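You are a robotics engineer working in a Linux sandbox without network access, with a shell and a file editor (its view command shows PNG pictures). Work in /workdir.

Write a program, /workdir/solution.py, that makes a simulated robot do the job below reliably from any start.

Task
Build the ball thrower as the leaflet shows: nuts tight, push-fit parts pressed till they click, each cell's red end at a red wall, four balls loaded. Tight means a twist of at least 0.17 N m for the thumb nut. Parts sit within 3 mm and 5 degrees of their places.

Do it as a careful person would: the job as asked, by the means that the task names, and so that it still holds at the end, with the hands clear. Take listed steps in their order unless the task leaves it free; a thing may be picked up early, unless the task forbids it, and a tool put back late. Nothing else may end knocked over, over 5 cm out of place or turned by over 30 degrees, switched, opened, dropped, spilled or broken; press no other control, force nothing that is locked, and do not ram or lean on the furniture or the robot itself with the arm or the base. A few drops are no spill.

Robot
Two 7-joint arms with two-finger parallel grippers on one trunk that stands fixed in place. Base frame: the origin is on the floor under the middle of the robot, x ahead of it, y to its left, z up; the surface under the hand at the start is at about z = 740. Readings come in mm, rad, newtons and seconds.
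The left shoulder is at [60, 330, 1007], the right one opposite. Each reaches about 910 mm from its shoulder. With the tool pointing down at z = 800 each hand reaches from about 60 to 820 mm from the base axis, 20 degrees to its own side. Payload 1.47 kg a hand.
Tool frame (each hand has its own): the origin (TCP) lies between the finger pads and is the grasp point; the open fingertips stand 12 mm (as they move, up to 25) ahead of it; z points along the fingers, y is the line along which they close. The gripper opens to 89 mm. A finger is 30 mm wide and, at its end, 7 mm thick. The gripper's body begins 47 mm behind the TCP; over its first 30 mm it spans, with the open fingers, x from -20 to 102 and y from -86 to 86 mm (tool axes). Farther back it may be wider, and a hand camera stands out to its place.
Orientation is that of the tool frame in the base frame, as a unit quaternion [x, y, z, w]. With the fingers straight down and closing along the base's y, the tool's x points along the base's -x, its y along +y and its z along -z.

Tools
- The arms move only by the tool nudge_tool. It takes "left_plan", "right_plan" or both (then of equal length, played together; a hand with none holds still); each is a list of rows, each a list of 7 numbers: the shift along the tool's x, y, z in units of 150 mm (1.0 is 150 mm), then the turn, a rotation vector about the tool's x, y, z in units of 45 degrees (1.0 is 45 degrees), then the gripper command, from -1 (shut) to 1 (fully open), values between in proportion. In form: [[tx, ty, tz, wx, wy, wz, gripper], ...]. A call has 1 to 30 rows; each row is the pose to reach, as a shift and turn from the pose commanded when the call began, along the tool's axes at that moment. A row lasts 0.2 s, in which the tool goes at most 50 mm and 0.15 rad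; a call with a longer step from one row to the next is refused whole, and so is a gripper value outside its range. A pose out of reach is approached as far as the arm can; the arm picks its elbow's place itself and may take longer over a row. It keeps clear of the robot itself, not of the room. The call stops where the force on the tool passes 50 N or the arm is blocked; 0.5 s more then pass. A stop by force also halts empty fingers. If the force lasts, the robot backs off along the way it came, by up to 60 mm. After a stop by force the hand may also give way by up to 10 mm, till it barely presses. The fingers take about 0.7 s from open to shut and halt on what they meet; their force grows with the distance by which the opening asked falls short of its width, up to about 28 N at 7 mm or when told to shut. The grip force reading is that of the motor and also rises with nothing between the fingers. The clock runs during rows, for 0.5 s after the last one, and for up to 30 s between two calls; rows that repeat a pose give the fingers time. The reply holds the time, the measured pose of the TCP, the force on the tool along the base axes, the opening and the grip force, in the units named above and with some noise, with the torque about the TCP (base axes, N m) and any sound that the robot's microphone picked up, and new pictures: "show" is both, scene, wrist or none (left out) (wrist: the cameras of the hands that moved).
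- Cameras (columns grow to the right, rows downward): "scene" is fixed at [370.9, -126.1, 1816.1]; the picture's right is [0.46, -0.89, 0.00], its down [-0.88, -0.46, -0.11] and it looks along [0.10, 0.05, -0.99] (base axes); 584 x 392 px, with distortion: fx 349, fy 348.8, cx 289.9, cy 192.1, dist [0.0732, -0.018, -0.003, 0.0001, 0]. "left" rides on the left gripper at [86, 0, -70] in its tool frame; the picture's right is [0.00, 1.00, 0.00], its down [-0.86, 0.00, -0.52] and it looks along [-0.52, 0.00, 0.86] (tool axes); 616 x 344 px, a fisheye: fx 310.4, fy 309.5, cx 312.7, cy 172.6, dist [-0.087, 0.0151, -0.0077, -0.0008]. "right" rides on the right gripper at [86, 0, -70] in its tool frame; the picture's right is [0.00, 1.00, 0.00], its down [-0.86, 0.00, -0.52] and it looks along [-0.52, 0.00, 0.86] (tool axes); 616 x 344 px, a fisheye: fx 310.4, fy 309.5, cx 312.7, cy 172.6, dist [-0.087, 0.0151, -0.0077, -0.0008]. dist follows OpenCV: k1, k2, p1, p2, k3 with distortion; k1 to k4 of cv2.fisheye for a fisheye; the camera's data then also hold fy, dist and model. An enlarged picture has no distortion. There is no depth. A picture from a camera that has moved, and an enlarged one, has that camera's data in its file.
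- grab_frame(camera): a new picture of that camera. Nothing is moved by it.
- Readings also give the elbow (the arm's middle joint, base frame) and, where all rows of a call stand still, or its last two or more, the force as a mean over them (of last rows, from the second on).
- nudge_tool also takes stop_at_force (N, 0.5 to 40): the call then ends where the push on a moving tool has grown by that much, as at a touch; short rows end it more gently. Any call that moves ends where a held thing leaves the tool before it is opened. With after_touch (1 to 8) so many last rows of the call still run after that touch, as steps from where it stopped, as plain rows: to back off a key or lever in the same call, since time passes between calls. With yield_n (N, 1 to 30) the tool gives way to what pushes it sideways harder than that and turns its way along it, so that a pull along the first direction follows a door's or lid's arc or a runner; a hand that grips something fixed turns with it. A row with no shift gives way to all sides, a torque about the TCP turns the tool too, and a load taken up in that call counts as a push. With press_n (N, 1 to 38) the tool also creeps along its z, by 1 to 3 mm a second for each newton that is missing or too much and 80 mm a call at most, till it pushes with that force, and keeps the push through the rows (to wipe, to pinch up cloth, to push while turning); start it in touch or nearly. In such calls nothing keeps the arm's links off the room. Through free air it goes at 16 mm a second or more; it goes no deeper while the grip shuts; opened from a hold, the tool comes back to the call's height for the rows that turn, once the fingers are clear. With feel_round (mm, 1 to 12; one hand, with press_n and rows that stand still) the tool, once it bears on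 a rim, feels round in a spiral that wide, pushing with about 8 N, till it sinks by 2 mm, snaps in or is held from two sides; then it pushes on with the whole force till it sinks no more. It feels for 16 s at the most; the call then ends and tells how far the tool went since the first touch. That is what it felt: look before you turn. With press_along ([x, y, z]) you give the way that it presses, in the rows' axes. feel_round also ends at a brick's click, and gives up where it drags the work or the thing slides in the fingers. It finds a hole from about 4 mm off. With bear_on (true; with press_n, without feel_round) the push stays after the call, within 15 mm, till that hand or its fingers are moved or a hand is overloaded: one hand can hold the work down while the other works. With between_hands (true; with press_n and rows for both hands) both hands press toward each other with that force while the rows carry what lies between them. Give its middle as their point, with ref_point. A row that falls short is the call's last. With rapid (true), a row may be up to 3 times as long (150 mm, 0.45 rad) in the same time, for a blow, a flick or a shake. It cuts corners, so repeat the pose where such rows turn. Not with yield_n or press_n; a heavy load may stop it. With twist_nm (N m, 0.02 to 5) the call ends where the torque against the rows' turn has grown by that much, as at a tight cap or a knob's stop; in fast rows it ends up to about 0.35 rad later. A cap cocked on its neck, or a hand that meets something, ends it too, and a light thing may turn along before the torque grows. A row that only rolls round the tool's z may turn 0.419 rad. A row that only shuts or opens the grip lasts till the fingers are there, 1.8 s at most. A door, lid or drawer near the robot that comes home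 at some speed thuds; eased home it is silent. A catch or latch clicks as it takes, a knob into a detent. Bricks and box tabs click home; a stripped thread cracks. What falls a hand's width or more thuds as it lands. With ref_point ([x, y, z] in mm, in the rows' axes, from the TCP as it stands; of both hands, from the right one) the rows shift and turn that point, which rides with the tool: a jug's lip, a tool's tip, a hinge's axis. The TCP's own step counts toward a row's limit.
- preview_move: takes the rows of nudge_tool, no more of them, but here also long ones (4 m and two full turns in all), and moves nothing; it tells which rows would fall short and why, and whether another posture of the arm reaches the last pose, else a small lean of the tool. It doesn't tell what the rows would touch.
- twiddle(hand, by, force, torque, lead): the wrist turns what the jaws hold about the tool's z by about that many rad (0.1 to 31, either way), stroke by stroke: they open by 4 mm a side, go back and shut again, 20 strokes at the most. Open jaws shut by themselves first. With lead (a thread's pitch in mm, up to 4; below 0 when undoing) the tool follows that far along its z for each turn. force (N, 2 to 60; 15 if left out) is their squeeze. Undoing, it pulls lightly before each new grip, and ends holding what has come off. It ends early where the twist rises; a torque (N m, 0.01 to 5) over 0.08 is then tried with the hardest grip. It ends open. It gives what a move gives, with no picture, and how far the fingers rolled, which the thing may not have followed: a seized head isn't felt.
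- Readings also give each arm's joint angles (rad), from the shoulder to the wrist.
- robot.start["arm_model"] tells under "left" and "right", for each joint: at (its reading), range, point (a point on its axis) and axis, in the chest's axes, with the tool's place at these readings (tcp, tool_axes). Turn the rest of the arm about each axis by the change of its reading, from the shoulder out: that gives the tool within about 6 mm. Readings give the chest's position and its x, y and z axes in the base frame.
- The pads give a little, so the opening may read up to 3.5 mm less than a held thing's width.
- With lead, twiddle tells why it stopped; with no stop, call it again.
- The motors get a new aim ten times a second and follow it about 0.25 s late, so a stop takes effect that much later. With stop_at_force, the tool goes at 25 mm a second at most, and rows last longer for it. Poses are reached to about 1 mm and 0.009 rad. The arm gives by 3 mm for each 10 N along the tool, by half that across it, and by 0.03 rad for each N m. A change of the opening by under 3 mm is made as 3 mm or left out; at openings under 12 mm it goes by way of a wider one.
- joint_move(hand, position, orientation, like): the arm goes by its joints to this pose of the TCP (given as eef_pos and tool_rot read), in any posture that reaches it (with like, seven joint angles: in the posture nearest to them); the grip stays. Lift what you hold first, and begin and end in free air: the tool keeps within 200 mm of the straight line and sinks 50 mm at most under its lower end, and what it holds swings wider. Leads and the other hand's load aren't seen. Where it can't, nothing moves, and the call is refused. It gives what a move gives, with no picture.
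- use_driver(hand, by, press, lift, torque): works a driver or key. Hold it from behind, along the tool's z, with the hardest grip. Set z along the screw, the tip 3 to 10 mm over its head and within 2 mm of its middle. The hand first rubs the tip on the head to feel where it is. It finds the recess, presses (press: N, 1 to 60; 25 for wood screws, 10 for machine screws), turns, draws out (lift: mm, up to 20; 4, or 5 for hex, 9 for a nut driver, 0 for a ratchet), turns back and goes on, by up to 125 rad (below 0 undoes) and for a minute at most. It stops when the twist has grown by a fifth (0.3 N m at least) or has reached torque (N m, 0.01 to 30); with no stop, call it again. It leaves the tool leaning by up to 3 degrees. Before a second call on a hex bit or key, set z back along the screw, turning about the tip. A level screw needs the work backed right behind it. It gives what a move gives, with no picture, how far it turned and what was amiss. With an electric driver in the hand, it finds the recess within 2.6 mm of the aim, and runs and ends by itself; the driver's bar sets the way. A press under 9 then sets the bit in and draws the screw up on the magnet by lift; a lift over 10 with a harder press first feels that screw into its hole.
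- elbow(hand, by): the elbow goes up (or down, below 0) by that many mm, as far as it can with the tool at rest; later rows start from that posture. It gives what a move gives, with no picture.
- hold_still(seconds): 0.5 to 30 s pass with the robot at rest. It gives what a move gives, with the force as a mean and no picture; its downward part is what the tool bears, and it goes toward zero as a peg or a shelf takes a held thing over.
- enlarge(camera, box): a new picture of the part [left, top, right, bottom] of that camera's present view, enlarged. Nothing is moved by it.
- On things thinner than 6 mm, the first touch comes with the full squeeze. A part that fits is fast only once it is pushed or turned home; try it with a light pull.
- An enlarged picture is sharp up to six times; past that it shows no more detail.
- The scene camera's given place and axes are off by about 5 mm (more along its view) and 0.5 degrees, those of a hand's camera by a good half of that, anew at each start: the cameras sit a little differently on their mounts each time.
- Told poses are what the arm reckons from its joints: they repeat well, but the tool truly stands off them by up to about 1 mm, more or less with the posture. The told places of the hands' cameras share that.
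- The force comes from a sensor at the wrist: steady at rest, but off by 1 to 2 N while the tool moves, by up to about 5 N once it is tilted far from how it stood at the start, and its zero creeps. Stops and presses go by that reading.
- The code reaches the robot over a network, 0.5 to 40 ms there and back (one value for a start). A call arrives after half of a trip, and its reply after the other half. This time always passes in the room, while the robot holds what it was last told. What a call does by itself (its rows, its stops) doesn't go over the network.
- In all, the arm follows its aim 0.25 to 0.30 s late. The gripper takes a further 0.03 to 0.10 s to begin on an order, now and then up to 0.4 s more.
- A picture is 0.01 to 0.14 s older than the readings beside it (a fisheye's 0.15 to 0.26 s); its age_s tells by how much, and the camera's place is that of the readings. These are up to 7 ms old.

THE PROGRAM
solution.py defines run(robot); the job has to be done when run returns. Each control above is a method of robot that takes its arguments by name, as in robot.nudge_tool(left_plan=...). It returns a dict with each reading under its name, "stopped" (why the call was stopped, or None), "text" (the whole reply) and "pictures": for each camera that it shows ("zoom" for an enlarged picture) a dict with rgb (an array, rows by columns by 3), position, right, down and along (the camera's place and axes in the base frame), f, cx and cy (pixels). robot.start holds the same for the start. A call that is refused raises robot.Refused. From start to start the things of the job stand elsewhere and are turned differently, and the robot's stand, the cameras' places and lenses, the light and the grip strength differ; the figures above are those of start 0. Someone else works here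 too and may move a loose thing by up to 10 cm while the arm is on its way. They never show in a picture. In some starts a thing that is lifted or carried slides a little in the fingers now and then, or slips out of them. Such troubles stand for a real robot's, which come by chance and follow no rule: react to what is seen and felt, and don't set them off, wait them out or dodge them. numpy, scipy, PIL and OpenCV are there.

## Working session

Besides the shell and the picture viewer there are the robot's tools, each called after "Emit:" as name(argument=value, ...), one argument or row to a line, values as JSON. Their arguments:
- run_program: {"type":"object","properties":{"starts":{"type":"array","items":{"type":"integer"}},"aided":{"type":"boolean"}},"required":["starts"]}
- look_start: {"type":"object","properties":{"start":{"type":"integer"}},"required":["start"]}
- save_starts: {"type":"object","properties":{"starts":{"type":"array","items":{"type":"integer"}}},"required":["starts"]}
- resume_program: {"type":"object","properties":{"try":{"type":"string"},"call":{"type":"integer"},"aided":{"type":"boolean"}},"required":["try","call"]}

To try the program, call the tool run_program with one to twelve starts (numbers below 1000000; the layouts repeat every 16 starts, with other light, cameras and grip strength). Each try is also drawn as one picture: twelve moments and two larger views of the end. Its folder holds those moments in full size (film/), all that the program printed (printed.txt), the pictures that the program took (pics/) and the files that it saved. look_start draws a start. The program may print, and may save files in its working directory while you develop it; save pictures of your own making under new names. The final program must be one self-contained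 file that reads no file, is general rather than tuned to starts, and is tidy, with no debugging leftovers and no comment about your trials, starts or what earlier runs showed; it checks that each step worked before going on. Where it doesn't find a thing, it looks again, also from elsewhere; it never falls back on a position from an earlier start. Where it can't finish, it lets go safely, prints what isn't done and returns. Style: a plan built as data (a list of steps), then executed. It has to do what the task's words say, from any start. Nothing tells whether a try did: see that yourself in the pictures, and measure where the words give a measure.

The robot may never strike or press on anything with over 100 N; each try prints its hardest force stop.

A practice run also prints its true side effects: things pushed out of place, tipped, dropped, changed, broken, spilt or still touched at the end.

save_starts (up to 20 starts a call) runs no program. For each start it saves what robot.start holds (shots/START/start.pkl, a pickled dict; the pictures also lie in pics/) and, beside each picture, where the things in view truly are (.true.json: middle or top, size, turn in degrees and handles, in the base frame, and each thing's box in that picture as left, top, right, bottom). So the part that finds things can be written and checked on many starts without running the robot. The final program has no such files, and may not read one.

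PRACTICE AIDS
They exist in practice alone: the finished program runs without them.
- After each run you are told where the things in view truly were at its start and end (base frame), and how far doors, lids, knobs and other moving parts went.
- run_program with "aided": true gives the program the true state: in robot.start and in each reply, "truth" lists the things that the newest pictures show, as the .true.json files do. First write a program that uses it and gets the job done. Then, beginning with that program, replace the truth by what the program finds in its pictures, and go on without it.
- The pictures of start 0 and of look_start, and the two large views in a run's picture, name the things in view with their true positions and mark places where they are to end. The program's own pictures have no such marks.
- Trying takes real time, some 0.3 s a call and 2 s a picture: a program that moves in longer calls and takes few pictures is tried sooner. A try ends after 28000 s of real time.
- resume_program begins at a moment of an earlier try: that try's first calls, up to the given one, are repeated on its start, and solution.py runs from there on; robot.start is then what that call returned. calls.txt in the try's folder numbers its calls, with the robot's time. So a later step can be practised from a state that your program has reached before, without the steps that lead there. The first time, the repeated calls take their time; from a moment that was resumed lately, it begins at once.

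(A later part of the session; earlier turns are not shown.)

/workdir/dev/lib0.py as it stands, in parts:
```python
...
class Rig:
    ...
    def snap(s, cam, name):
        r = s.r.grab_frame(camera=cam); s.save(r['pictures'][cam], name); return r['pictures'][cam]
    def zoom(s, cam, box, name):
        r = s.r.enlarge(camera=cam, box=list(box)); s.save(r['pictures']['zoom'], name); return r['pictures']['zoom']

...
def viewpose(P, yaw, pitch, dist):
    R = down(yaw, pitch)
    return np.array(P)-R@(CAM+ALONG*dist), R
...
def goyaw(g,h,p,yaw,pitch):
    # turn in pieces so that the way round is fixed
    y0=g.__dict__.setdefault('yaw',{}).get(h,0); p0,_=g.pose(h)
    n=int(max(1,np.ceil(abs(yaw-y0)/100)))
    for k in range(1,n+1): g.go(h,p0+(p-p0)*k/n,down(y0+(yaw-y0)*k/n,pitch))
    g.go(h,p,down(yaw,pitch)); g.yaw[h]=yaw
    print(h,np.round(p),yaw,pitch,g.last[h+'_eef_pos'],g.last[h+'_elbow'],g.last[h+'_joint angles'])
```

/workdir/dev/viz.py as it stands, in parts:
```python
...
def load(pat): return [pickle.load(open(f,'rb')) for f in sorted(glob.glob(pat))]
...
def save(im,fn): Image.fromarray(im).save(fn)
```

View /tmp/rr.png

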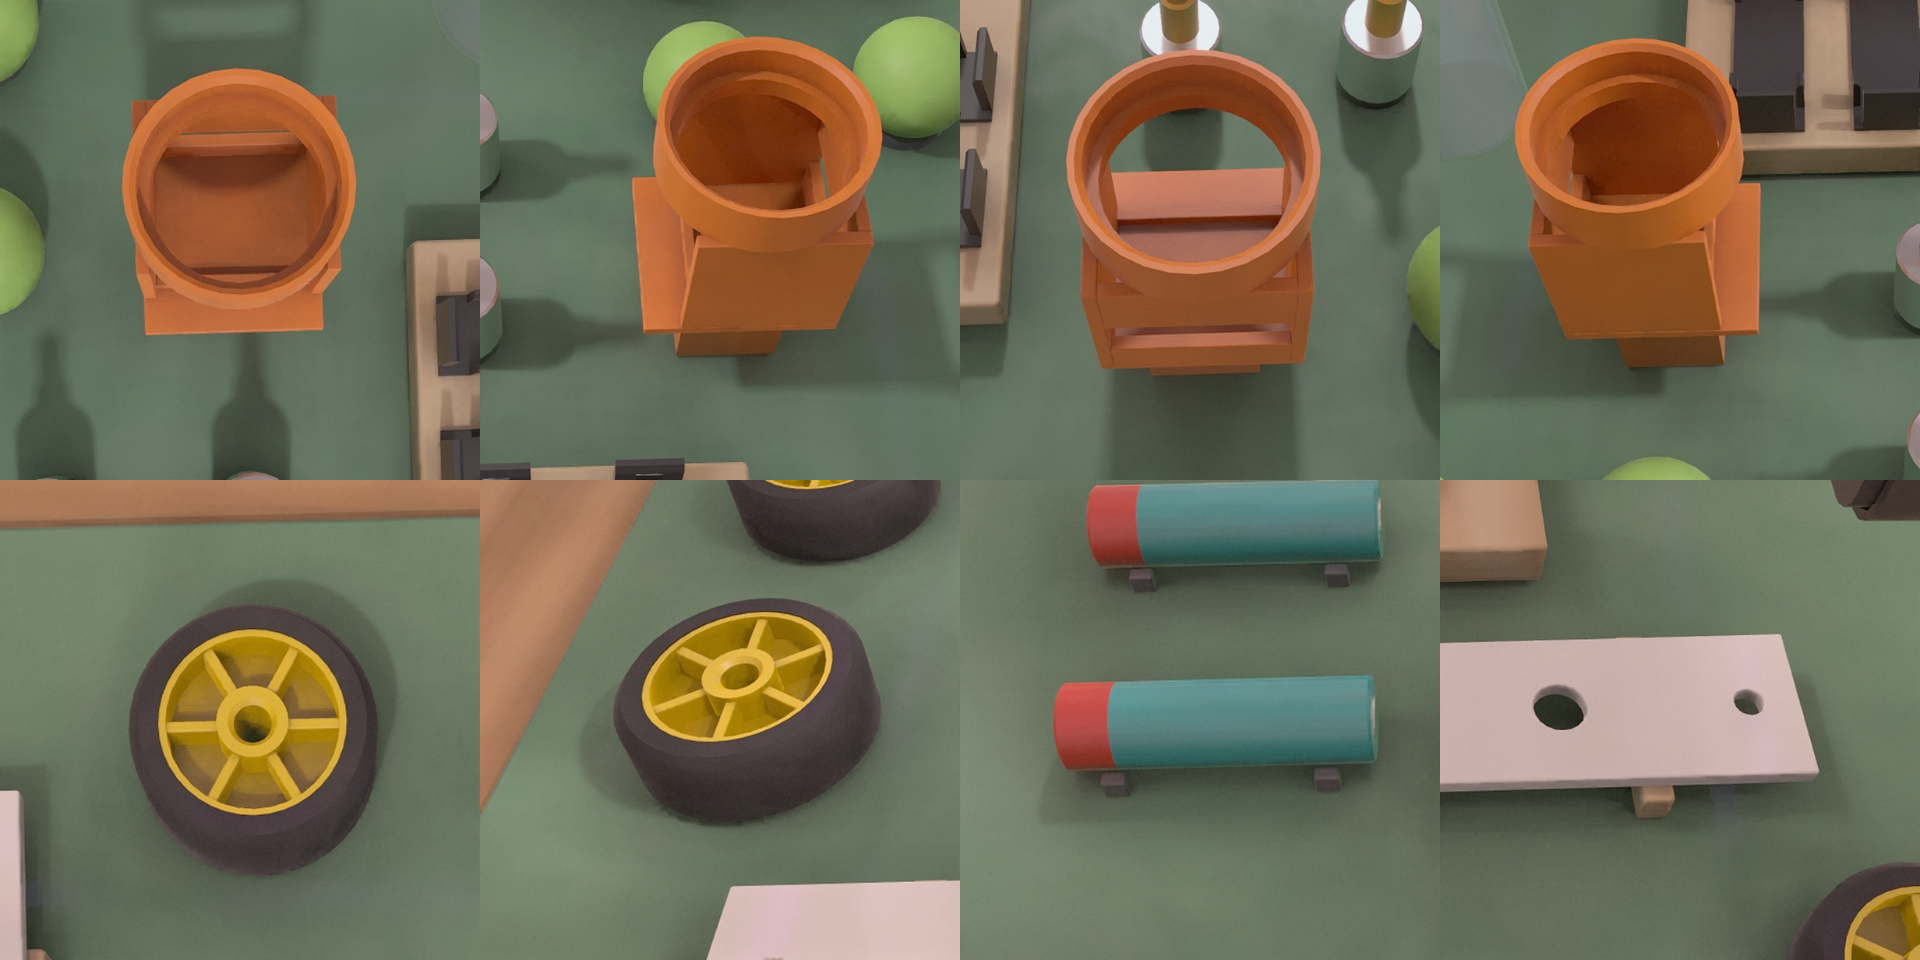

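```bash
mkdir -p /workdir/src && cd /workdir && cat > src/10_geometry.py <<'EOF'
# ---------------------------------------------------------------- geometry

X, Y, Z = np.eye(3)


def unit(v):
    return v / (np.linalg.norm(v, axis=-1, keepdims=True) + 1e-12)


def turn(axis, degrees):
    return Rotation.from_rotvec(np.asarray(axis, float) * np.radians(degrees)).as_matrix()


def angle_between(a, b):
    return float(np.degrees(np.arccos(np.clip(unit(a) @ unit(b), -1, 1))))


def wrap(degrees, period=360.0):
    return (degrees + period / 2) % period - period / 2


class Pose:
    """A frame: its origin p (mm) and its axes, the columns of R."""

    def __init__(self, p=(0, 0, 0), R=np.eye(3)):
        self.p, self.R = np.array(p, float), np.array(R, float)

    def __mul__(self, other):
        return Pose(self(other.p), self.R @ other.R)

    def __call__(self, points):
        return np.asarray(points, float) @ self.R.T + self.p

    def inverse(self):
        return Pose(-self.R.T @ self.p, self.R.T)

    def shifted(self, by):
        return Pose(self.p + by, self.R)

    def changed(self, six, about):
        """Shifted by six[:3] and turned by six[3:] (rad) about a point, in the outer axes."""
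        R = cv2.Rodrigues(np.asarray(six[3:], float))[0]
        return Pose(R @ (self.p - about) + about + six[:3], R @ self.R)

    def blend(self, other, share):
        spin = Rotation.from_matrix(self.R.T @ other.R).as_rotvec()
        return Pose(self.p + share * (other.p - self.p), self.R @ Rotation.from_rotvec(share * spin).as_matrix())

    def gap(self, other):
        """The distance (mm) and the angle (degrees) to another frame."""
        cosine = (np.trace(self.R.T @ other.R) - 1) / 2
        return float(np.linalg.norm(self.p - other.p)), float(np.degrees(np.arccos(np.clip(cosine, -1, 1))))

    @property
    def heading(self):
        return float(np.degrees(np.arctan2(self.R[1, 0], self.R[0, 0])))


EOF
cat > src/00_head.py <<'EOF'
"""Builds the ball thrower as its leaflet shows."""
import itertools
from dataclasses import dataclass, field

import cv2
import numpy as np
from scipy.spatial.transform import Rotation


EOF
cat > src/20_shape.py <<'EOF'
# ---------------------------------------------------------------- shapes

class Shape:
    """A part as boxes and turned bodies: its edges, its coloured skin and the room that it fills."""

    CELL = 1.0

    def __init__(self, step=2.0):
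        self.step = step
        self.edges, self.skin, self.cones, self.bodies, self.balls = [], [], [], [], []

    def count(self, length, least=1):
        return max(least, int(length / self.step + 0.4137))

    def line(self, a, b):
        a, b = np.array(a, float), np.array(b, float)
        n = self.count(np.linalg.norm(b - a))
        points = a + np.outer((np.arange(n) + 0.5) / n, b - a)
        self.edges.append(np.hstack([points, np.tile(unit(b - a), (n, 1))]))
        return self

    def rectangle(self, x0, x1, y0, y1, z):
        corners = [(x0, y0, z), (x1, y0, z), (x1, y1, z), (x0, y1, z)]
        for a, b in zip(corners, corners[1:] + corners[:1]):
            self.line(a, b)
        return self

    def spokes(self, radius):
        n = self.count(2 * np.pi * radius, 12)
        a = (np.arange(n) + 0.5) * 2 * np.pi / n
        return np.stack([np.cos(a), np.sin(a), 0 * a], 1)

    def circle(self, radius, z, at=(0, 0)):
        out = self.spokes(radius)
        self.edges.append(np.hstack([out * radius + [*at, z], np.cross(Z, out)]))
        return self

    def cover(self, points, normals, colour):
        self.skin.append((points, np.broadcast_to(normals, points.shape), colour))

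    def box(self, x0, x1, y0, y1, z0, z1, colour, edges="tsb"):
        """edges: which of the top, side and bottom edges can be seen."""
        low, high = np.array([x0, y0, z0], float), np.array([x1, y1, z1], float)
        if "t" in edges:
            self.rectangle(x0, x1, y0, y1, z1)
        if "b" in edges:
            self.rectangle(x0, x1, y0, y1, z0)
        if "s" in edges:
            for x, y in itertools.product((x0, x1), (y0, y1)):
                self.line((x, y, z0), (x, y, z1))
        ticks = []
        for a, b in zip(low, high):
            n = self.count(b - a)
            ticks.append(a + (b - a) * (np.arange(n) + 0.5) / n)
        for axis, (sign, level) in itertools.product(range(3), ((-1, low), (1, high))):
            face = [[level[i]] if i == axis else ticks[i] for i in range(3)]
            self.cover(np.stack(np.meshgrid(*face), -1).reshape(-1, 3), sign * np.eye(3)[axis], colour)
        self.bodies.append((low, high, lambda q: ((q > low + 0.7) & (q < high - 0.7)).all(-1)))
        return self

    def pocket(self, x0, x1, y0, y1, z0, z1, wall, colour):
        """Four walls round a hollow."""
        self.box(x0, x0 + wall, y0, y1, z0, z1, colour, "").box(x1 - wall, x1, y0, y1, z0, z1, colour, "")
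        self.box(x0, x1, y0, y0 + wall, z0, z1, colour, "").box(x0, x1, y1 - wall, y1, z0, z1, colour, "")
        for x, y in itertools.product((x0, x1), (y0, y1)):
            self.line((x, y, z0), (x, y, z1))
        return self.rectangle(x0, x1, y0, y1, z0).rectangle(x0, x1, y0, y1, z1)

    def lathe(self, outline, colour, at=(0, 0), bore=0.0, rims=None, clear=False):
        """A turned body. outline: (radius, z) from the bottom up; rims: which of its corners show as edges."""
        outline, centre = np.array(outline, float), np.array([*at, 0.0])
        for i in range(len(outline)) if rims is None else rims:
            self.circle(*outline[i], at)
        path = np.vstack([(bore, outline[0, 1]), outline, (bore, outline[-1, 1])])
        for a, b in zip(path, path[1:]):
            n = self.count(np.linalg.norm(b - a))
            nr, nz = unit(np.array([b[1] - a[1], a[0] - b[0]]))
            for radius, z in a + np.outer((np.arange(n) + 0.5) / n, b - a):
                out = self.spokes(radius)
                self.cover(centre + out * radius + z * Z, out * nr + nz * Z, colour)
                if b[1] - a[1] > 1.6:
                    self.cones.append((*at, z, radius, (b[0] - a[0]) / (b[1] - a[1])))
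        reach = outline[:, 0].max()
        low, high = centre + [-reach, -reach, outline[0, 1]], centre + [reach, reach, outline[-1, 1]]

        def inside(q):
            r = np.hypot(q[..., 0] - at[0], q[..., 1] - at[1])
            outer = np.interp(q[..., 2], outline[:, 1], outline[:, 0])
            return ((r < outer - 0.8) & (r > (bore + 0.8 if bore else -1)) & (not clear)
                    & (q[..., 2] > low[2] + 0.7) & (q[..., 2] < high[2] - 0.7))

        self.bodies.append((low, high, inside))
        return self

    def sphere(self, radius, colour):
        a = np.linspace(0.1, np.pi - 0.1, 13)
        self.lathe(np.stack([radius * np.sin(a), -radius * np.cos(a)], 1), colour, rims=())
        self.cones = []
        self.balls.append(radius)
        return self

    def done(self):
        self.edges = np.vstack(self.edges) if self.edges else np.zeros((0, 6))
        self.cones = np.array(self.cones).reshape(-1, 5)
        self.points = np.vstack([s[0] for s in self.skin])
        self.normals = np.vstack([s[1] for s in self.skin])
        self.colours = np.concatenate([np.full(len(s[0]), s[2]) for s in self.skin])
        self.low = np.min([b[0] for b in self.bodies], 0)
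        self.high = np.max([b[1] for b in self.bodies], 0)
        self.middle, self.radius = (self.low + self.high) / 2, np.linalg.norm(self.high - self.low) / 2
        self.cells = None
        return self

    def holds(self, points):
        """Which of the points (in the shape's frame) lie inside it."""
        if self.cells is None:
            self.cells = np.zeros(np.ceil((self.high - self.low) / self.CELL).astype(int) + 3, bool)
            for low, high, inside in self.bodies:
                first, last = ((np.array([low, high]) - self.low) / self.CELL).astype(int) + [[1], [2]]
                part = tuple(slice(a, b) for a, b in zip(first, last))
                self.cells[part] |= inside((np.moveaxis(np.mgrid[part], 0, -1) - 0.5) * self.CELL + self.low)
        index = np.clip((points - self.low) / self.CELL + 1, 0, np.array(self.cells.shape) - 1).astype(np.int32)
        return self.cells[index[..., 0], index[..., 1], index[..., 2]]

    def hides(self, points, eye):
        """Which of the points (in the shape's frame) it hides from the eye."""
        way = unit(eye - points) + 1e-9
        ends = np.stack([(self.low - points) / way, (self.high - points) / way])
        near = np.maximum(ends.min(0).max(1), 0.6)
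        far = np.minimum(ends.max(0).min(1), np.linalg.norm(eye - points, axis=1))
        hidden, some = np.zeros(len(points), bool), far > near
        if some.any():
            steps = np.arange(0, min((far - near)[some].max(), 150) + 0.5, 0.9)
            along = np.minimum(near[some, None] + steps, far[some, None])
            hidden[some] = self.holds(points[some, None] + along[..., None] * way[some, None]).any(1)
        return hidden

    def outline(self, eye):
        """Points and tangents of the edges and of the round bodies' contours, and which of them exist."""
        found, real = [self.edges], [np.ones(len(self.edges), bool)]
        x, y, z, radius, slope = self.cones.T
        cosine = (radius + slope * (eye[2] - z)) / (np.hypot(eye[0] - x, eye[1] - y) + 1e-6)
        for side in (-1, 1):
            a = np.arctan2(eye[1] - y, eye[0] - x) + side * np.arccos(np.clip(cosine, -1, 1))
            out = np.stack([np.cos(a), np.sin(a), 0 * a], 1)
            found.append(np.hstack([self.cones[:, :3] + out * radius[:, None], unit(out * slope[:, None] + Z)]))
            real.append(abs(cosine) < 0.98)
        for radius in self.balls:
            far, way = np.linalg.norm(eye), unit(eye)
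            across = unit(np.cross(way, [0.6, 0.8, 0.0]))
            out = self.spokes(radius) @ np.array([across, np.cross(way, across), way])
            ring = way * radius ** 2 / far + out * radius * np.sqrt(1 - (radius / far) ** 2)
            found.append(np.hstack([ring, np.cross(way, out)]))
            real.append(np.ones(len(out), bool))
        found = np.vstack(found)
        return found[:, :3], found[:, 3:], np.concatenate(real)


EOF
cat > src/30_view.py <<'EOF'
# ---------------------------------------------------------------- pictures

class View:
    """One picture and its camera; told is where the robot says that the camera was, mount corrects that."""

    def __init__(self, picture, mount=Pose()):
        self.rgb = np.ascontiguousarray(picture["rgb"])
        axes = np.stack([picture[k] for k in ("right", "down", "along")], 1)
        self.told = Pose(picture["position"], Rotation.from_matrix(axes).as_matrix())
        self.camera = self.told * mount
        self.focal = np.array([picture["f"], picture.get("fy", picture["f"])], float)
        self.centre = np.array([picture["cx"], picture["cy"]], float)
        self.model, self.dist = picture.get("model"), picture.get("dist")
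        self.size = np.array(self.rgb.shape[1::-1])
        self.smooth = {}

    def project(self, points, camera=None):
        camera = camera or self.camera
        q = (points - camera.p) @ camera.R
        if self.model == "fisheye":
            r = np.hypot(q[..., 0], q[..., 1]) + 1e-9
            t = np.arctan2(r, q[..., 2])
            bent = t * np.polyval([*self.dist[::-1], 1], np.minimum(t, 1.15) ** 2)
            flat = q[..., :2] * (np.where(t < 1.15, bent, 50) / r)[..., None]
        else:
            flat = q[..., :2] / np.maximum(q[..., 2:], 1e-3)
            if self.model:
                flat = flat * np.polyval([self.dist[1], self.dist[0], 1], np.minimum((flat ** 2).sum(-1), 1.5))[..., None]
        return flat * self.focal + self.centre

    def within(self, pixels, margin=3):
        return ((pixels > margin) & (pixels < self.size - 1 - margin)).all(-1)

    def scale(self, point):
        """Pixels for a millimetre at that point."""
        return self.focal[0] / np.linalg.norm(point - self.camera.p)

    def blurred(self, sigma):
        sigma = max(0.7, round(sigma * 2) / 2)
        if sigma not in self.smooth:
            self.smooth[sigma] = cv2.GaussianBlur(np.log(self.rgb.astype(np.float32) + 25), (0, 0), sigma)
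        return self.smooth[sigma]

    def steps(self, pixels, normals, reach, sigma):
        """Offsets along the normals (px), and how sharply the colour changes there."""
        pitch = max(0.5, sigma / 2)
        offsets = np.arange(-np.ceil(reach / pitch) - 2, np.ceil(reach / pitch) + 3) * pitch
        profile = 0
        for aside in (-1.5 * sigma, 0, 1.5 * sigma):
            at = (pixels + aside * normals[:, ::-1] * [1, -1])[:, None] + offsets[:, None] * normals[:, None]
            profile = profile + cv2.remap(self.blurred(sigma), at.astype(np.float32), None, cv2.INTER_LINEAR,
                                          borderMode=cv2.BORDER_REPLICATE)
        return offsets[1:-1], np.linalg.norm(profile[:, 2:] - profile[:, :-2], axis=-1) * max(sigma, 1) / (6 * pitch)


def hidden(points, eye, things):
    """Which points the things, pairs of a shape and its pose, hide from the eye."""
    gone = np.zeros(len(points), bool)
    for shape, pose in things:
        back = pose.inverse()
        gone[~gone] = shape.hides(back(points[~gone]), back(eye))
    return gone


def nearest_edges(view, pixels, normals, reach, sigma):
    """For each point the offset (px) of the likeliest edge along its normal, and a weight for it."""
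    offsets, sharp = view.steps(pixels, normals, reach, sigma)
    mid = sharp[:, 1:-1]
    peak = (mid >= sharp[:, :-2]) & (mid > sharp[:, 2:])
    merit = peak * np.minimum(mid, 0.15) * np.exp(-0.5 * (offsets[1:-1] / (0.6 * reach)) ** 2)
    rows, best = np.arange(len(pixels)), merit.argmax(1) + 1
    a, b, c = (sharp[rows, best + k] for k in (-1, 0, 1))
    fine = np.clip(0.5 * (a - c) / (a - 2 * b + c - 1e-9), -0.5, 0.5)
    weight = np.clip((b - 0.012) / 0.06, 0, 1) * (merit.max(1) > 0)
    return offsets[best] + fine * (offsets[1] - offsets[0]), weight


EOF
cat > dev/core.py <<'EOF'
import glob,os
for _f in sorted(glob.glob('/workdir/src/[0-3]*.py')): exec(compile(open(_f).read(),_f,'exec'))
EOF
cat > dev/measure.py <<'EOF'
import sys,pickle,glob,json; sys.path.insert(0,'/workdir/dev')
from core import *
from PIL import Image
def views(pat):
    out=[]
    for f in sorted(glob.glob(pat)):
        v=View(pickle.load(open(f,'rb'))); v.key=f.rsplit('_',1)[0]; v.name=f; out.append(v)
    return out
def six(s): return Pose().changed(np.array(s,float),np.zeros(3))
def draw(v,things,occ=(),g=0.65,sc=1):
    im=(255*(v.rgb/255.)**g).astype(np.uint8).copy()
    if sc!=1: im=cv2.resize(im,None,fx=sc,fy=sc,interpolation=cv2.INTER_CUBIC)
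    for sh,po in things:
        P,T,real=sh.outline(po.inverse()(v.camera.p)); P=po(P[real]); P=P[~hidden(P,v.camera.p,list(things)+list(occ))]
        uv=v.project(P); uv=uv[v.within(uv)]
        for q in uv: cv2.circle(im,tuple((((q+0.5)*sc-0.5)*16).astype(int)),14,(0,255,255),-1,cv2.LINE_AA,4)
    return im
def bundle(vs,build,D,prior,sched=(3,3,2,2,1.2,1.2,0.7,0.7,0.5,0.5,0.35,0.35),free=None,occ=lambda v:[]):
    """D: dict of numbers. build(D)->[(shape,pose)]; camera corrections: D['he0..5'], D[key+'0..5']"""
    keys=sorted({v.key for v in vs})
    for k in keys+['he']:
        for i in range(6):
            D.setdefault(k+str(i),0.); prior.setdefault(k+str(i),(3 if i<3 else 0.006) if k=='he' else (0.4 if i<3 else 0.0007))
    names=[n for n in D if (free is None or n in free) and prior.get(n,5)>0]; D0=dict(D)
    camn=lambda n: n[:-1] in keys+['he']
    def cam(v,D): return v.told*six([D['he%d'%i]+D[v.key+str(i)] for i in range(6)])
    for reach in sched:
        th=build(D); alt={}
        for n in names:
            if not camn(n): alt[n]=build({**D,n:D[n]+1e-3})
        H=np.zeros((len(names),)*2); b=np.zeros(len(names)); res=[]
        for v in vs:
            v.camera=cam(v,D)
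            for j,(sh,po) in enumerate(th):
                P,T,real=sh.outline(po.inverse()(v.camera.p)); P=po(P); T=T@po.R.T
                uv=v.project(P); ok=real&v.within(uv,8)
                if ok.sum()<5: continue
                ok[ok]=~hidden(P[ok],v.camera.p,th+occ(v))
                if ok.sum()<5: continue
                t=v.project(P[ok]+0.1*T[ok])-uv[ok]; nrm=unit(t)[:,::-1]*[1,-1]; s=v.scale(P[ok].mean(0))
                off,w=nearest_edges(v,uv[ok],nrm,reach*s,max(0.7,reach*s/5)); r=off/s
                w=w/(1+(r/(0.3*reach))**2)**2; res.append(np.c_[r,w])
                J=np.zeros((ok.sum(),len(names)))
                for i,n in enumerate(names):
                    if camn(n):
                        if n[:-1] not in ('he',v.key): continue
                        e=1e-3 if int(n[-1])<3 else 1e-5
                        J[:,i]=((v.project(P[ok],cam(v,{**D,n:D[n]+e}))-uv[ok])*nrm).sum(1)/s/e
                    else:
                        s2,p2=alt[n][j]; Q=p2(s2.outline(p2.inverse()(v.camera.p))[0])
                        if len(Q)==len(P): J[:,i]=((v.project(Q[ok])-uv[ok])*nrm).sum(1)/s/1e-3
                w=w/0.3**2
                H+=J.T@(J*w[:,None]); b+=J.T@(w*r)
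        pr=np.array([1/prior.get(n,5)**2 for n in names]); cur=np.array([D[n]-(0 if camn(n) else D0[n]) for n in names])
        dx=np.linalg.solve(H+np.diag(pr),b-pr*cur)
        for n,d in zip(names,dx): D[n]+=d
        res=np.vstack(res)
    print('rms',np.sqrt((res[:,0]**2*res[:,1]).sum()/res[:,1].sum()),'w',res[:,1].mean())
    for v in vs: v.camera=cam(v,D)
    sd=np.sqrt(np.diag(np.linalg.inv(H+np.diag(pr))))
    print(', '.join(f'{n}={D[n]:.2f}'+(f'(±{e:.1f})' if e>0.25 else '') for n,e in zip(names,sd) if not camn(n)))
    for k in ['he']+keys: 
        if k+'0' in names: print(k,[round(D[k+str(i)]*(1 if i<3 else 57.3),2) for i in range(6)])
    return build(D)
def sheet(ims,cols,fn,size=None):
    if size: ims=[cv2.resize(i,(size,size),interpolation=cv2.INTER_AREA) for i in ims]
    h=max(i.shape[0] for i in ims); w=max(i.shape[1] for i in ims)
    ims=[np.pad(i,((0,h-i.shape[0]),(0,w-i.shape[1]),(0,0))) for i in ims]
    ims=ims+[np.zeros_like(ims[0])]*(-len(ims)%cols)
    Image.fromarray(np.vstack([np.hstack(ims[i:i+cols]) for i in range(0,len(ims),cols)])).save(fn)
class A:
    def __init__(s,D): s.__dict__.update(D)
EOF
cat > dev/m_base.py <<'EOF'
from measure import *
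def base(D):
    d=A(D); s=Shape(2.5); t=d.top
    s.box(-d.L,d.L,-d.W,d.W,d.bot,t,0,'t')
    for sg in(-1,1):
        s.lathe([(d.cr,t),(d.cr,d.cz)],0,(sg*d.cx,d.cy),bore=d.cb).circle(d.cc,d.cz,(sg*d.cx,d.cy)).circle(d.cb,t,(sg*d.cx,d.cy))
        s.lathe([(d.sr,t),(d.sr,d.sz-1.2),(d.st,d.sz)],0,(sg*d.sx,d.cy),rims=(2,))
    s.pocket(-d.qx,d.qx,d.qy-d.qw,d.qy+d.qw,t,d.qz,3,0).rectangle(-d.qx+d.qc,d.qx-d.qc,d.qy-d.qw+d.qc,d.qy+d.qw-d.qc,d.qz).rectangle(-d.qx+d.qi,d.qx-d.qi,d.qy-d.qw+d.qi,d.qy+d.qw-d.qi,t)
    s.pocket(d.px-d.pl,d.px+d.pl,d.py-d.pw,d.py+d.pw,t,d.pz,2.5,0).rectangle(d.px-d.pl+d.pc,d.px+d.pl-d.pc,d.py-d.pw+d.pc,d.py+d.pw-d.pc,d.pz)
    s.box(d.h1x-d.h1l,d.h1x+d.h1l,d.h1y-d.hw,d.h1y+d.hw,t,d.hz,0).box(d.h2x-d.h2l,d.h2x+d.h2l,d.h2y-d.hw,d.h2y+d.hw,t,d.hz,0)
    for y in (d.y1,d.y2):
        s.box(d.f0,d.f1,y-d.fw,y+d.fw,t,d.fz,0,'tb').box(d.r0,d.r1,y-d.rw,y+d.rw,d.fz,d.rz,0,'ts').box(d.k0,d.k1,y-d.rw,y+d.rw,d.fz,d.rz,0,'ts')
        for x in (d.c0,d.c1):
            for sg in (-1,1):
                a,b=sorted((y+sg*d.ci,y+sg*d.co)); s.box(x-d.cl,x+d.cl,a,b,d.fz,d.clz,0,'ts')
    return [(s.done(),Pose((d.x,d.y,d.z),turn(Z,d.yaw)))]
D=dict(x=514,y=-47,z=748,yaw=-88,top=18,bot=3,L=120,W=85,cr=16.2,cz=30,cx=48,cy=-50,cb=12.5,cc=13.8,sr=3,sz=65,st=1.8,sx=96,qx=18.3,qy=6.5,qw=18.3,qz=27,qc=2,qi=3,
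 px=0,pl=14.2,py=61.5,pw=8.8,pz=52,pc=1.5,h1x=78,h1l=21,h1y=51,h2x=78,h2l=23.5,h2y=25,hw=2.9,hz=24,y1=56,y2=16,f0=-114,f1=-42,fw=11.7,fz=19.5,r0=-44.5,r1=-42,rw=9.3,rz=36.5,k0=-114,k1=-111.5,c0=-102,c1=-53,ci=9.5,co=11.5,cl=3,clz=31)
prior=dict(top=0,bot=0)
if __name__=='__main__':
    vs=views('/workdir/runs/005_start0/b?_z*.pkl')
    cams={k+str(i) for k in [v.key for v in vs]+['he'] for i in range(6)}
    bundle(vs,base,D,prior,sched=(5,4,3,3,2,2,1.5),free={'x','y','z','yaw'}|cams)
    th=bundle(vs,base,D,prior,sched=(1.5,1.2,1,0.7,0.7,0.5,0.5,0.35))
    pickle.dump(D,open('/workdir/dev/D_base.pk','wb'))
    sheet([draw(v,th)[::-1,::-1] for v in vs[6:12]],3,'/tmp/m.png')
EOF
cd dev; time python3 m_base.py
```

```text
rms 0.2515922092214869 w 0.4503298864393837
x=513.35, y=-47.13, z=747.54(±0.6), yaw=-88.27
he [np.float64(0.57), np.float64(-0.9), np.float64(0.42), np.float64(-0.13), np.float64(0.19), np.float64(0.02)]
/workdir/runs/005_start0/b0 [np.float64(-0.24), np.float64(0.27), np.float64(0.04), np.float64(0.09), np.float64(0.03), np.float64(0.06)]
/workdir/runs/005_start0/b1 [np.float64(0.32), np.float64(-0.92), np.float64(0.13), np.float64(-0.12), np.float64(-0.07), np.float64(0.06)]
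/workdir/runs/005_start0/b2 [np.float64(-0.26), np.float64(-0.18), np.float64(1.15), np.float64(0.03), np.float64(0.0), np.float64(-0.08)]
/workdir/runs/005_start0/b3 [np.float64(0.08), np.float64(0.06), np.float64(-0.3), np.float64(0.02), np.float64(-0.05), np.float64(-0.06)]
/workdir/runs/005_start0/b4 [np.float64(-0.18), np.float64(-0.19), np.float64(-0.21), np.float64(-0.0), np.float64(0.03), np.float64(-0.01)]
/workdir/runs/005_start0/b5 [np.float64(0.29), np.float64(0.43), np.float64(-0.47), np.float64(-0.03), np.float64(-0.02), np.float64(0.01)]
/workdir/runs/005_start0/b6 [np.float64(0.01), np.float64(0.51), np.float64(-0.34), np.float64(0.01), np.float64(0.08), np.float64(0.01)]
rms 0.059645974263141624 w 0.33290832941122017
x=513.54, y=-47.18, z=747.69(±0.6), yaw=-88.36, L=120.01(±0.7), W=85.03(±0.5), cr=16.09, cz=29.53, cx=47.89(±0.3), cy=-50.23(±0.3), cb=12.71, cc=13.82, sr=2.80, sz=65.49(±0.3), st=2.02, sx=96.49(±0.6), qx=18.55, qy=6.13, qw=18.56, qz=26.72, qc=2.45, qi=3.18, px=-0.02, pl=14.28, py=61.90(±0.4), pw=9.06, pz=51.88, pc=1.52, h1x=78.43(±0.5), h1l=20.77, h1y=51.48(±0.3), h2x=78.43(±0.5), h2l=23.27, h2y=24.95, hw=2.98, hz=23.90, y1=56.32(±0.3), y2=16.10, f0=-114.48(±0.7), f1=-42.21(±0.3), fw=12.03, fz=19.52, r0=-44.90(±0.3), r1=-42.11(±0.3), rw=9.09, rz=37.00, k0=-114.71(±0.7), k1=-111.82(±0.7), c0=-102.59(±0.6), c1=-53.93(±0.3), ci=9.65, co=12.07, cl=3.00, clz=30.85
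he [np.float64(1.38), np.float64(-0.61), np.float64(-0.48), np.float64(-0.07), np.float64(0.08), np.float64(0.04)]
/workdir/runs/005_start0/b0 [np.float64(-0.21), np.float64(-0.07), np.float64(0.4), np.float64(0.0), np.float64(-0.01), np.float64(0.07)]
/workdir/runs/005_start0/b1 [np.float64(-0.04), np.float64(-0.13), np.float64(0.12), np.float64(0.02), np.float64(0.01), np.float64(0.01)]
/workdir/runs/005_start0/b2 [np.float64(-0.08), np.float64(-0.26), np.float64(0.45), np.float64(0.0), np.float64(0.02), np.float64(-0.05)]
/workdir/runs/005_start0/b3 [np.float64(-0.09), np.float64(-0.03), np.float64(0.07), np.float64(-0.01), np.float64(-0.02), np.float64(-0.05)]
/workdir/runs/005_start0/b4 [np.float64(0.23), np.float64(0.01), np.float64(-0.45), np.float64(0.03), np.float64(0.01), np.float64(0.01)]
/workdir/runs/005_start0/b5 [np.float64(0.03), np.float64(0.2), np.float64(-0.36), np.float64(-0.03), np.float64(-0.0), np.float64(0.02)]
/workdir/runs/005_start0/b6 [np.float64(0.19), np.float64(0.26), np.float64(-0.24), np.float64(-0.02), np.float64(-0.0), np.float64(-0.01)]
real	0m13.833s
user	0m20.934s
sys	0m1.300s
```

View /tmp/m.png

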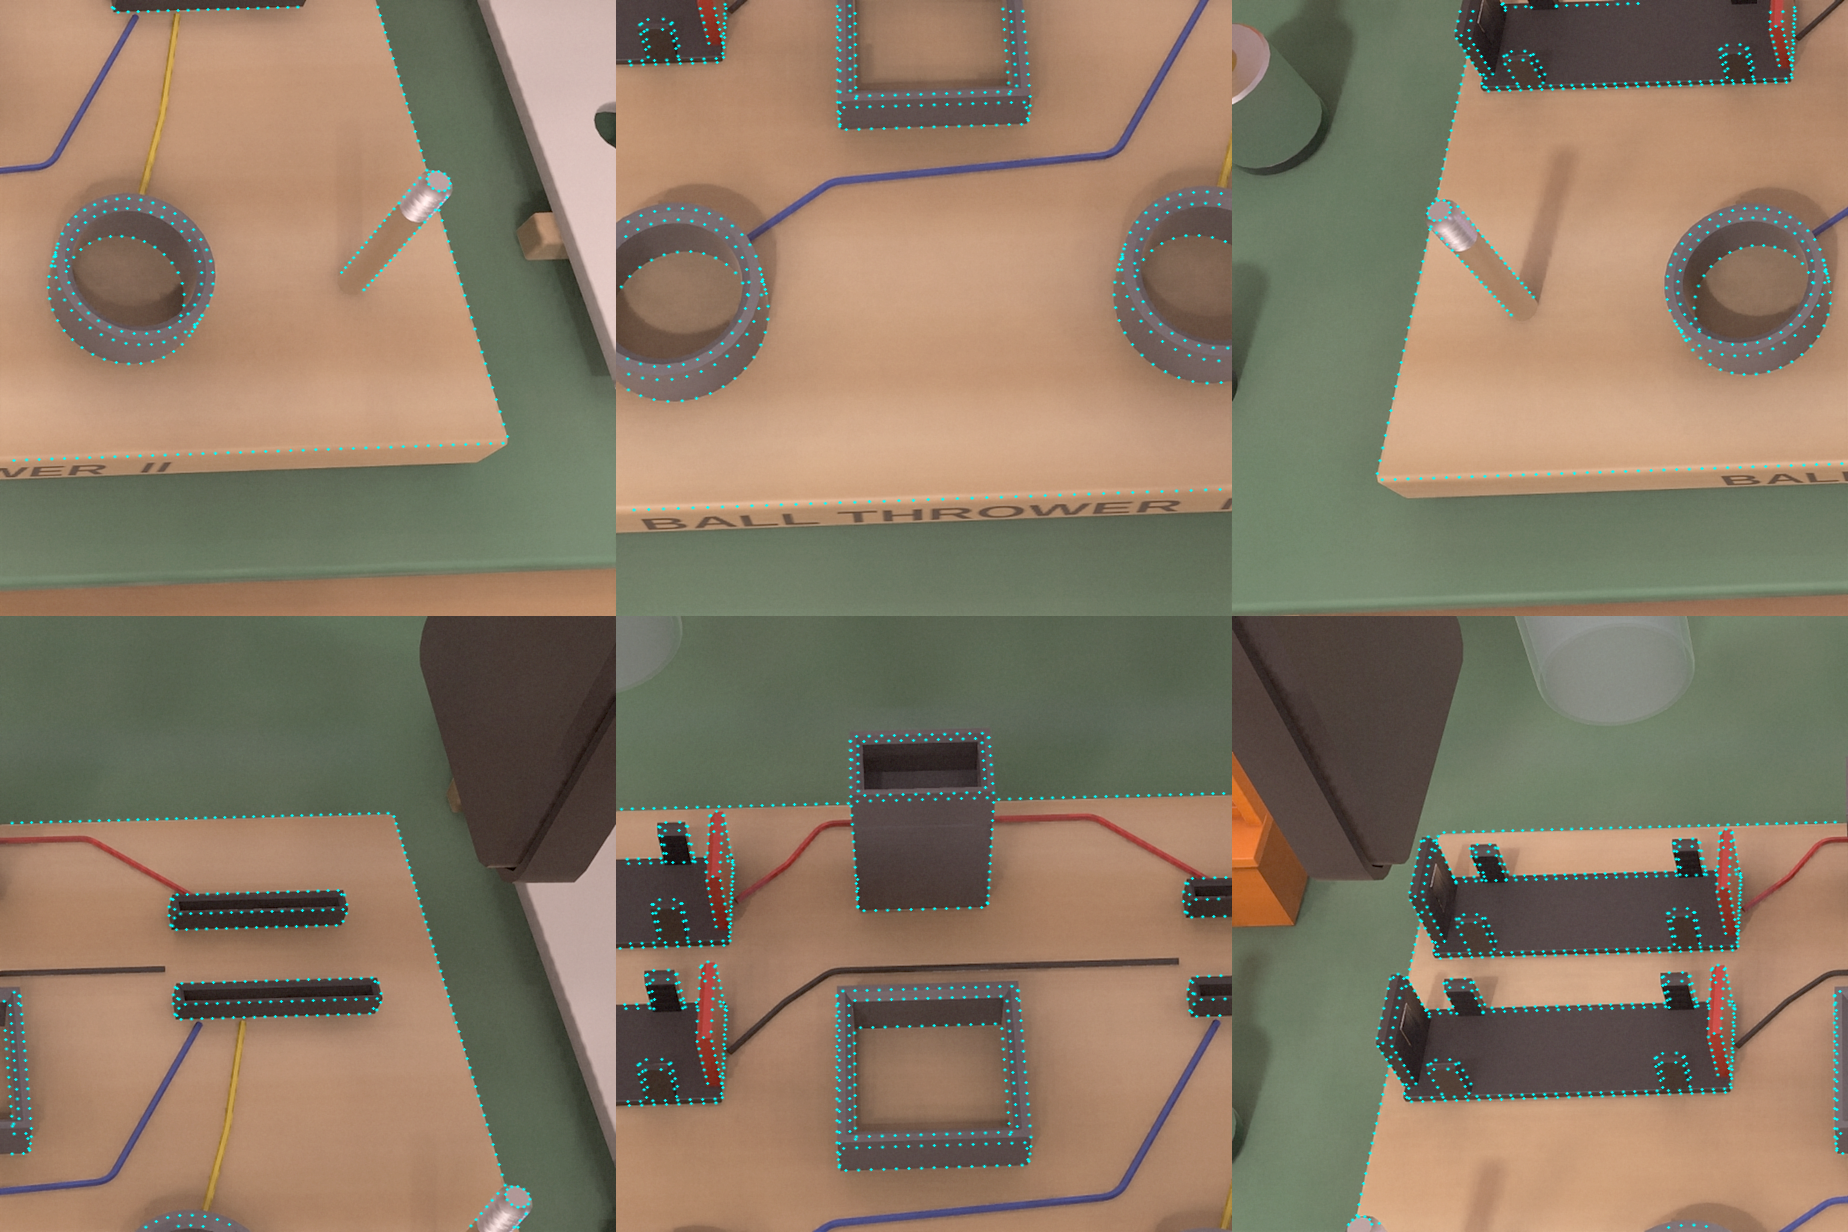

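```bash
cd /workdir; cat > dev/loc.py <<'EOF'
from measure import *
O=Pose((513.5,-47.2,748),turn(Z,-88.36))
ims=[]
for pat,z,xs,ys in (('r0',15,(190,300),(-90,110)),('l0',100,(-230,-40),(30,210))):
    vs=views(f'/workdir/runs/006_start0/{pat}_z*.pkl')
    Xg,Yg=np.meshgrid(np.arange(*xs,0.25),np.arange(ys[1],ys[0],-0.25)); P=O(np.stack([Xg,Yg,0*Xg+z],-1))
    out=np.zeros(P.shape,np.uint8)
    for v in vs:
        uv=v.project(P); m=v.within(uv); im=cv2.remap(v.rgb,uv.astype(np.float32),None,cv2.INTER_LINEAR); out[m]=im[m]
    out=(255*(out/255)**.65).astype(np.uint8)
    for x in range(xs[0],xs[1],20): cv2.line(out,((x-xs[0])*4,0),((x-xs[0])*4,900),(255,255,0),1); cv2.putText(out,str(x),((x-xs[0])*4,12),0,0.45,(255,255,255))
    for y in range(ys[0],ys[1],20): cv2.line(out,(0,(ys[1]-y)*4),(900,(ys[1]-y)*4),(255,255,0),1); cv2.putText(out,str(y),(0,(ys[1]-y)*4),0,0.45,(255,255,255))
    ims.append(out)
sheet(ims,2,'/tmp/m.png')
EOF
cd dev; python3 loc.py
```

```text
(no output)
```

View /tmp/m.png

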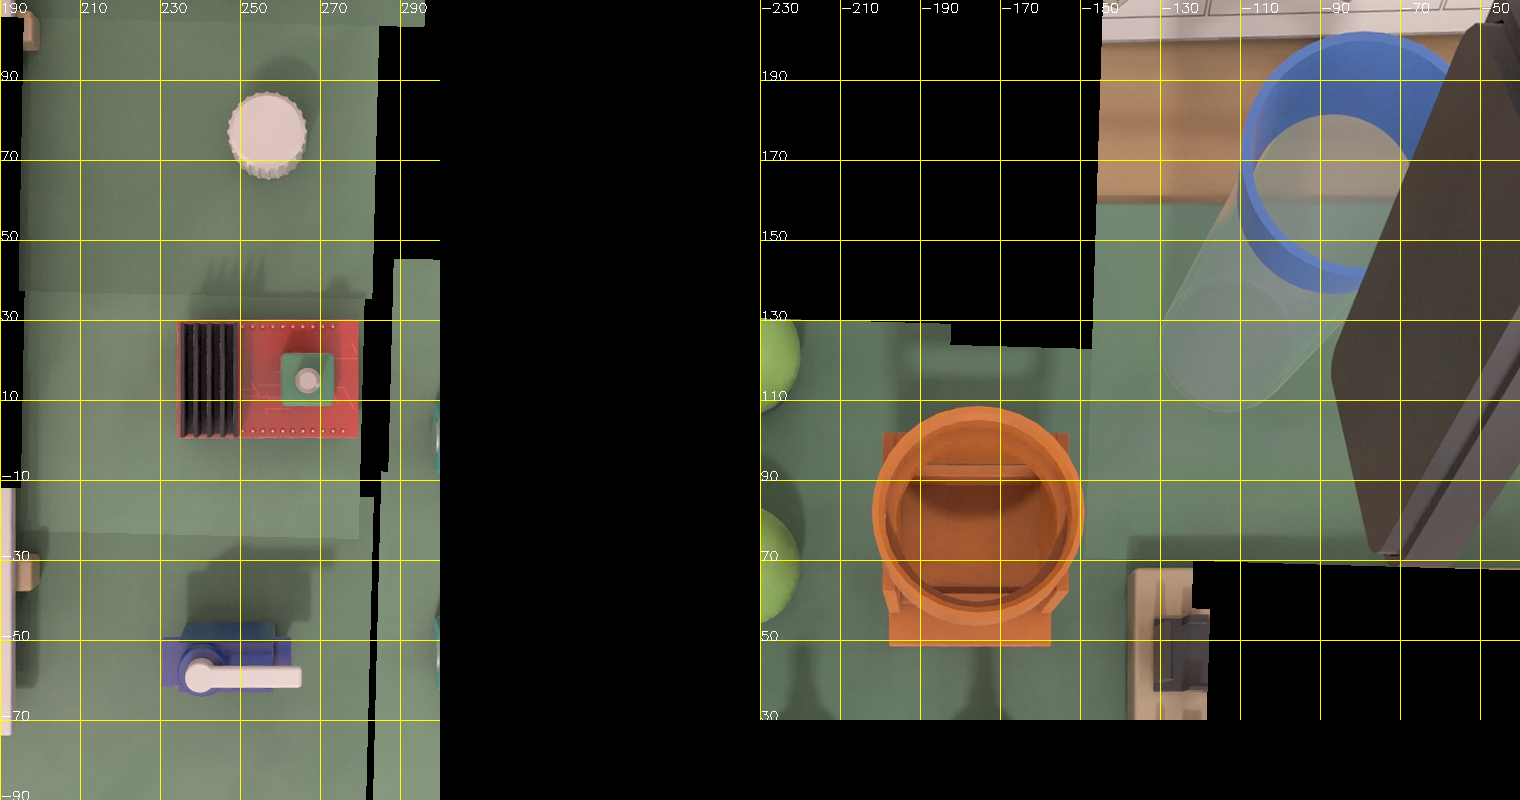

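```bash
cd /workdir; cat dev/lib0.py > solution.py; cat >> solution.py <<'EOF'
import time
def K(x,y,z): return np.array([513.5,-47.2,748])+Rot.from_euler('z',-88.36,degrees=True).apply([x,y,z])
def shoot2(g,h,name,items):
    full=g.snap(h,name+'_full')
    for n,q,r in items:
        u,v=project(full,q)[0]; half=int(max(30,r*310/np.linalg.norm(q-full['position'])))
        if not (20<u<596 and 10<v<334): continue
        half=min(half,170)
        u=int(np.clip(u,half,616-half)); v=int(np.clip(v,half,344-half))
        g.zoom(h,[u-half,v-half,u+half,v+half], f'{name}_{n}')
def run(robot):
    g = Rig(robot); t=time.time()
    def ring(name,P,views,items):
        for k,(h,yaw,pitch,dist) in enumerate(views):
            p,R=viewpose(P,yaw,pitch,dist)
            goyaw(g,h,p,yaw,pitch)
            robot.hold_still(seconds=0.5)
            shoot2(g,h,f'{name}{k}',items)
    ring('r',K(265,15,12),[('right',0,20,230),('right',0,-28,300),('right',-90,-30,320),('right',-180,-10,260),('right',-270,-15,280)],
        [('servo',K(245,-55,15),34),('board',K(255,15,12),38),('knob',K(255,75,8),25),('cell',K(330,1,9),45),('wheel',K(244,155,11),42)])
    goyaw(g,'right',np.array([417,-250,1050.]),0,0)
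    items=[('feeder',K(-175,85,50),75),('tube',K(-90,150,62),90),('motor',K(-170,5,33),48),('spacer',K(-170,-60,15),28),('nut',K(-290,-56,8),25),('ball',K(-251,84,20),35)]
    ring('l',K(-170,60,40),[('left',0,10,320),('left',0,-28,370),('left',90,-25,400),('left',180,0,340),('left',270,-10,380)],items)
    goyaw(g,'left',np.array([450,130,1000.]),270,0)
    goyaw(g,'left',np.array([420,130,1000.]),270,-55)
    for k,(yaw,gr) in enumerate([(0,1),(-90,1),(-90,0.35),(-90,-0.1),(-90,-0.55),(-90,-1),(0,-0.55)]):
        g.grip['right']=gr
        goyaw(g,'right',np.array([420,-170,950.]),yaw,0)
        r=robot.hold_still(seconds=1)
        shoot2(g,'left',f'g{k}',[('z',np.array([420,-170,1000.]),130)])
        g.snap('right',f'g{k}_own')
        pickle.dump({k:v for k,v in r.items() if k!='pictures'}, open(f'g{k}_state.pk','wb'))
        print(gr,r['right_grip_width'],r['right_grasp_force'])
    print('real',time.time()-t)
EOF
```

```text
(no output)
```

Emit:
run_program(
  starts=[0],
  aided=true,
)

```text
start 0: the program ran to its end; ended at 100 s after 144 calls; force stops 0; side effects: none; picture: runs/007_start0/film.png
truly, at the start (base frame, mm): thrower base middle [514.0, -47.0, 781.0], turned -88.0 degrees; clamp plate middle [554.0, -216.0, 760.0], turned 2.0 degrees; motor middle [514.0, 123.0, 781.0], turned -88.0 degrees; spacer middle [449.0, 121.0, 764.0], turned -88.0 degrees; motor middle [512.0, 183.0, 781.0], turned -88.0 degrees; spacer middle [447.0, 176.0, 764.0], turned -88.0 degrees; practice ball middle [589.0, 276.0, 768.0], turned -88.0 degrees; practice ball middle [591.0, 206.0, 768.0], turned -88.0 degrees; practice ball middle [659.0, 278.0, 768.0], turned -88.0 degrees; practice ball middle [661.0, 208.0, 768.0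], turned -88.0 degrees; thumb nut middle [450.0, 242.0, 755.0], turned -88.0 degrees; flywheel middle [676.0, -287.0, 759.0], turned -88.0 degrees; lithium cell middle [469.0, -378.0, 757.0], turned -88.0 degrees; thumb nut middle [449.0, 302.0, 755.0], turned -88.0 degrees; flywheel middle [679.0, -377.0, 759.0], turned -88.0 degrees; lithium cell middle [524.0, -377.0, 757.0], turned -88.0 degrees
truly, at the end (base frame, mm): thrower base middle [514.0, -47.0, 781.0], turned -88.0 degrees; clamp plate middle [554.0, -216.0, 760.0], turned 2.0 degrees; motor middle [514.0, 123.0, 781.0], turned -88.0 degrees; spacer middle [449.0, 121.0, 764.0], turned -88.0 degrees; motor middle [512.0, 183.0, 781.0], turned -88.0 degrees; spacer middle [447.0, 176.0, 764.0], turned -88.0 degrees; practice ball middle [589.0, 276.0, 768.0], turned -88.0 degrees; practice ball middle [591.0, 206.0, 768.0], turned -88.0 degrees; practice ball middle [659.0, 278.0, 768.0], turned -88.0 degrees; practice ball middle [661.0, 208.0, 768.0], turned -88.0 degrees; thumb nut middle [450.0, 242.0, 755.0], turned -88.0 degrees; flywheel middle [676.0, -287.0, 759.0], turned -88.0 degrees; lithium cell middle [469.0, -378.0, 757.0], turned -88.0 degrees; thumb nut middle [449.0, 302.0, 755.0], turned -88.0 degrees; flywheel middle [679.0, -377.0, 759.0], turned -88.0 degrees; lithium cell middle [524.0, -377.0, 757.0], turned -88.0 degrees
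89, -0.81, 2.971, -1.129, 0.63, -2.325]
right [ 536. -141.  897.] -90 -30 [536.4, -140.9, 896.6] [181.1, -206.2, 1249.1] [0.923, 0.454, -0.424, 1.721, -0.281, 1.285, -0.941]
right [ 610. -312.  902.] -180 -10 [609.8, -312.0, 901.2] [238.0, -259.9, 1235.1] [0.543, 0.552, -0.654, 1.576, 0.326, 1.307, -0.18]
right [ 536. -412.  909.] -270 -15 [535.9, -413.5, 909.1] [175.0, -300.1, 1279.9] [0.639, 0.286, -0.991, 1.997, 0.532, 1.147, 0.967]
right [ 417. -250. 1050.] 0 0 [416.6, -250.1, 1049.4] [75.0, -502.1, 1248.9] [1.424, -0.721, -0.873, 2.154, -0.532, 1.508, -2.414]
left [ 526.  124. 1003.] 0 10 [525.3, 124.4, 1003.2] [159.1, 249.9, 1276.0] [0.923, 0.288, -0.628, 1.607, 0.218, 1.463, -2.889]
left [360. 124. 956.] 0 -28 [360.2, 124.8, 956.3] [-0.9, 441.0, 1275.9] [0.976, -0.611, -0.222, 2.724, -0.688, 0.777, -1.923]
left [ 569. -100.  984.] 90 -25 [542.6, -73.9, 981.0] [244.1, 119.9, 1110.1] [0.881, 1.04, -0.157, 0.435, -0.243, 1.913, -1.025]
left [ 658.  124. 1009.] 180 0 [659.4, 124.8, 1009.5] [250.0, 239.9, 1218.0] [0.515, 0.614, -0.302, 1.089, 0.168, 1.461, 0.246]
left [ 569.  278. 1020.] 270 -10 [569.0, 278.3, 1020.4] [144.3, 311.9, 1292.0] [0.539, 0.127, -0.548, 1.763, 0.253, 1.283, 1.489]
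left [ 450.  130. 1000.] 270 0 [450.3, 130.0, 1000.2] [78.1, 332.1, 1303.9] [0.759, -0.131, -0.272, 2.084, -0.037, 1.18, 2.07]
left [ 420.  130. 1000.] 270 -55 [420.0, 130.9, 999.8] [39.0, 430.0, 1286.9] [0.981, -0.449, -0.819, 2.501, 0.813, 0.927, 1.253]
right [ 420. -170.  950.] 0 0 [420.5, -169.7, 949.8] [111.0, -453.2, 1273.1] [1.611, -0.524, -1.063, 2.314, -0.501, 1.147, -2.314]
1 88.8 0.0
right [ 420. -170.  950.] -90 0 [419.9, -169.6, 950.4] [78.0, -401.2, 1296.0] [1.281, -0.339, -0.798, 2.327, -0.272, 1.073, -0.927]
1 88.8 0.1
right [ 420. -170.  950.] -90 0 [420.2, -170.6, 950.2] [77.2, -403.0, 1294.9] [1.274, -0.347, -0.794, 2.335, -0.281, 1.065, -0.923]
0.35 59.9 0.2
right [ 420. -170.  950.] -90 0 [420.5, -170.5, 949.6] [78.1, -400.9, 1295.9] [1.279, -0.337, -0.799, 2.328, -0.272, 1.07, -0.929]
-0.1 40.0 0.0
right [ 420. -170.  950.] -90 0 [419.5, -170.9, 950.3] [76.3, -403.9, 1295.1] [1.272, -0.351, -0.792, 2.337, -0.283, 1.065, -0.922]
-0.55 20.0 0.1
right [ 420. -170.  950.] -90 0 [420.6, -170.4, 949.5] [77.9, -400.1, 1295.9] [1.278, -0.335, -0.799, 2.327, -0.271, 1.07, -0.93]
-1 0.0 22.9
right [ 420. -170.  950.] 0 0 [419.7, -170.6, 950.0] [109.0, -451.0, 1275.1] [1.6, -0.517, -1.054, 2.314, -0.492, 1.148, -2.318]
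-0.55 20.0 0.1
real 194.2131907939911
```

```bash
cd /workdir; ls runs/007_start0/*.png | wc -l
```

```text
86
```

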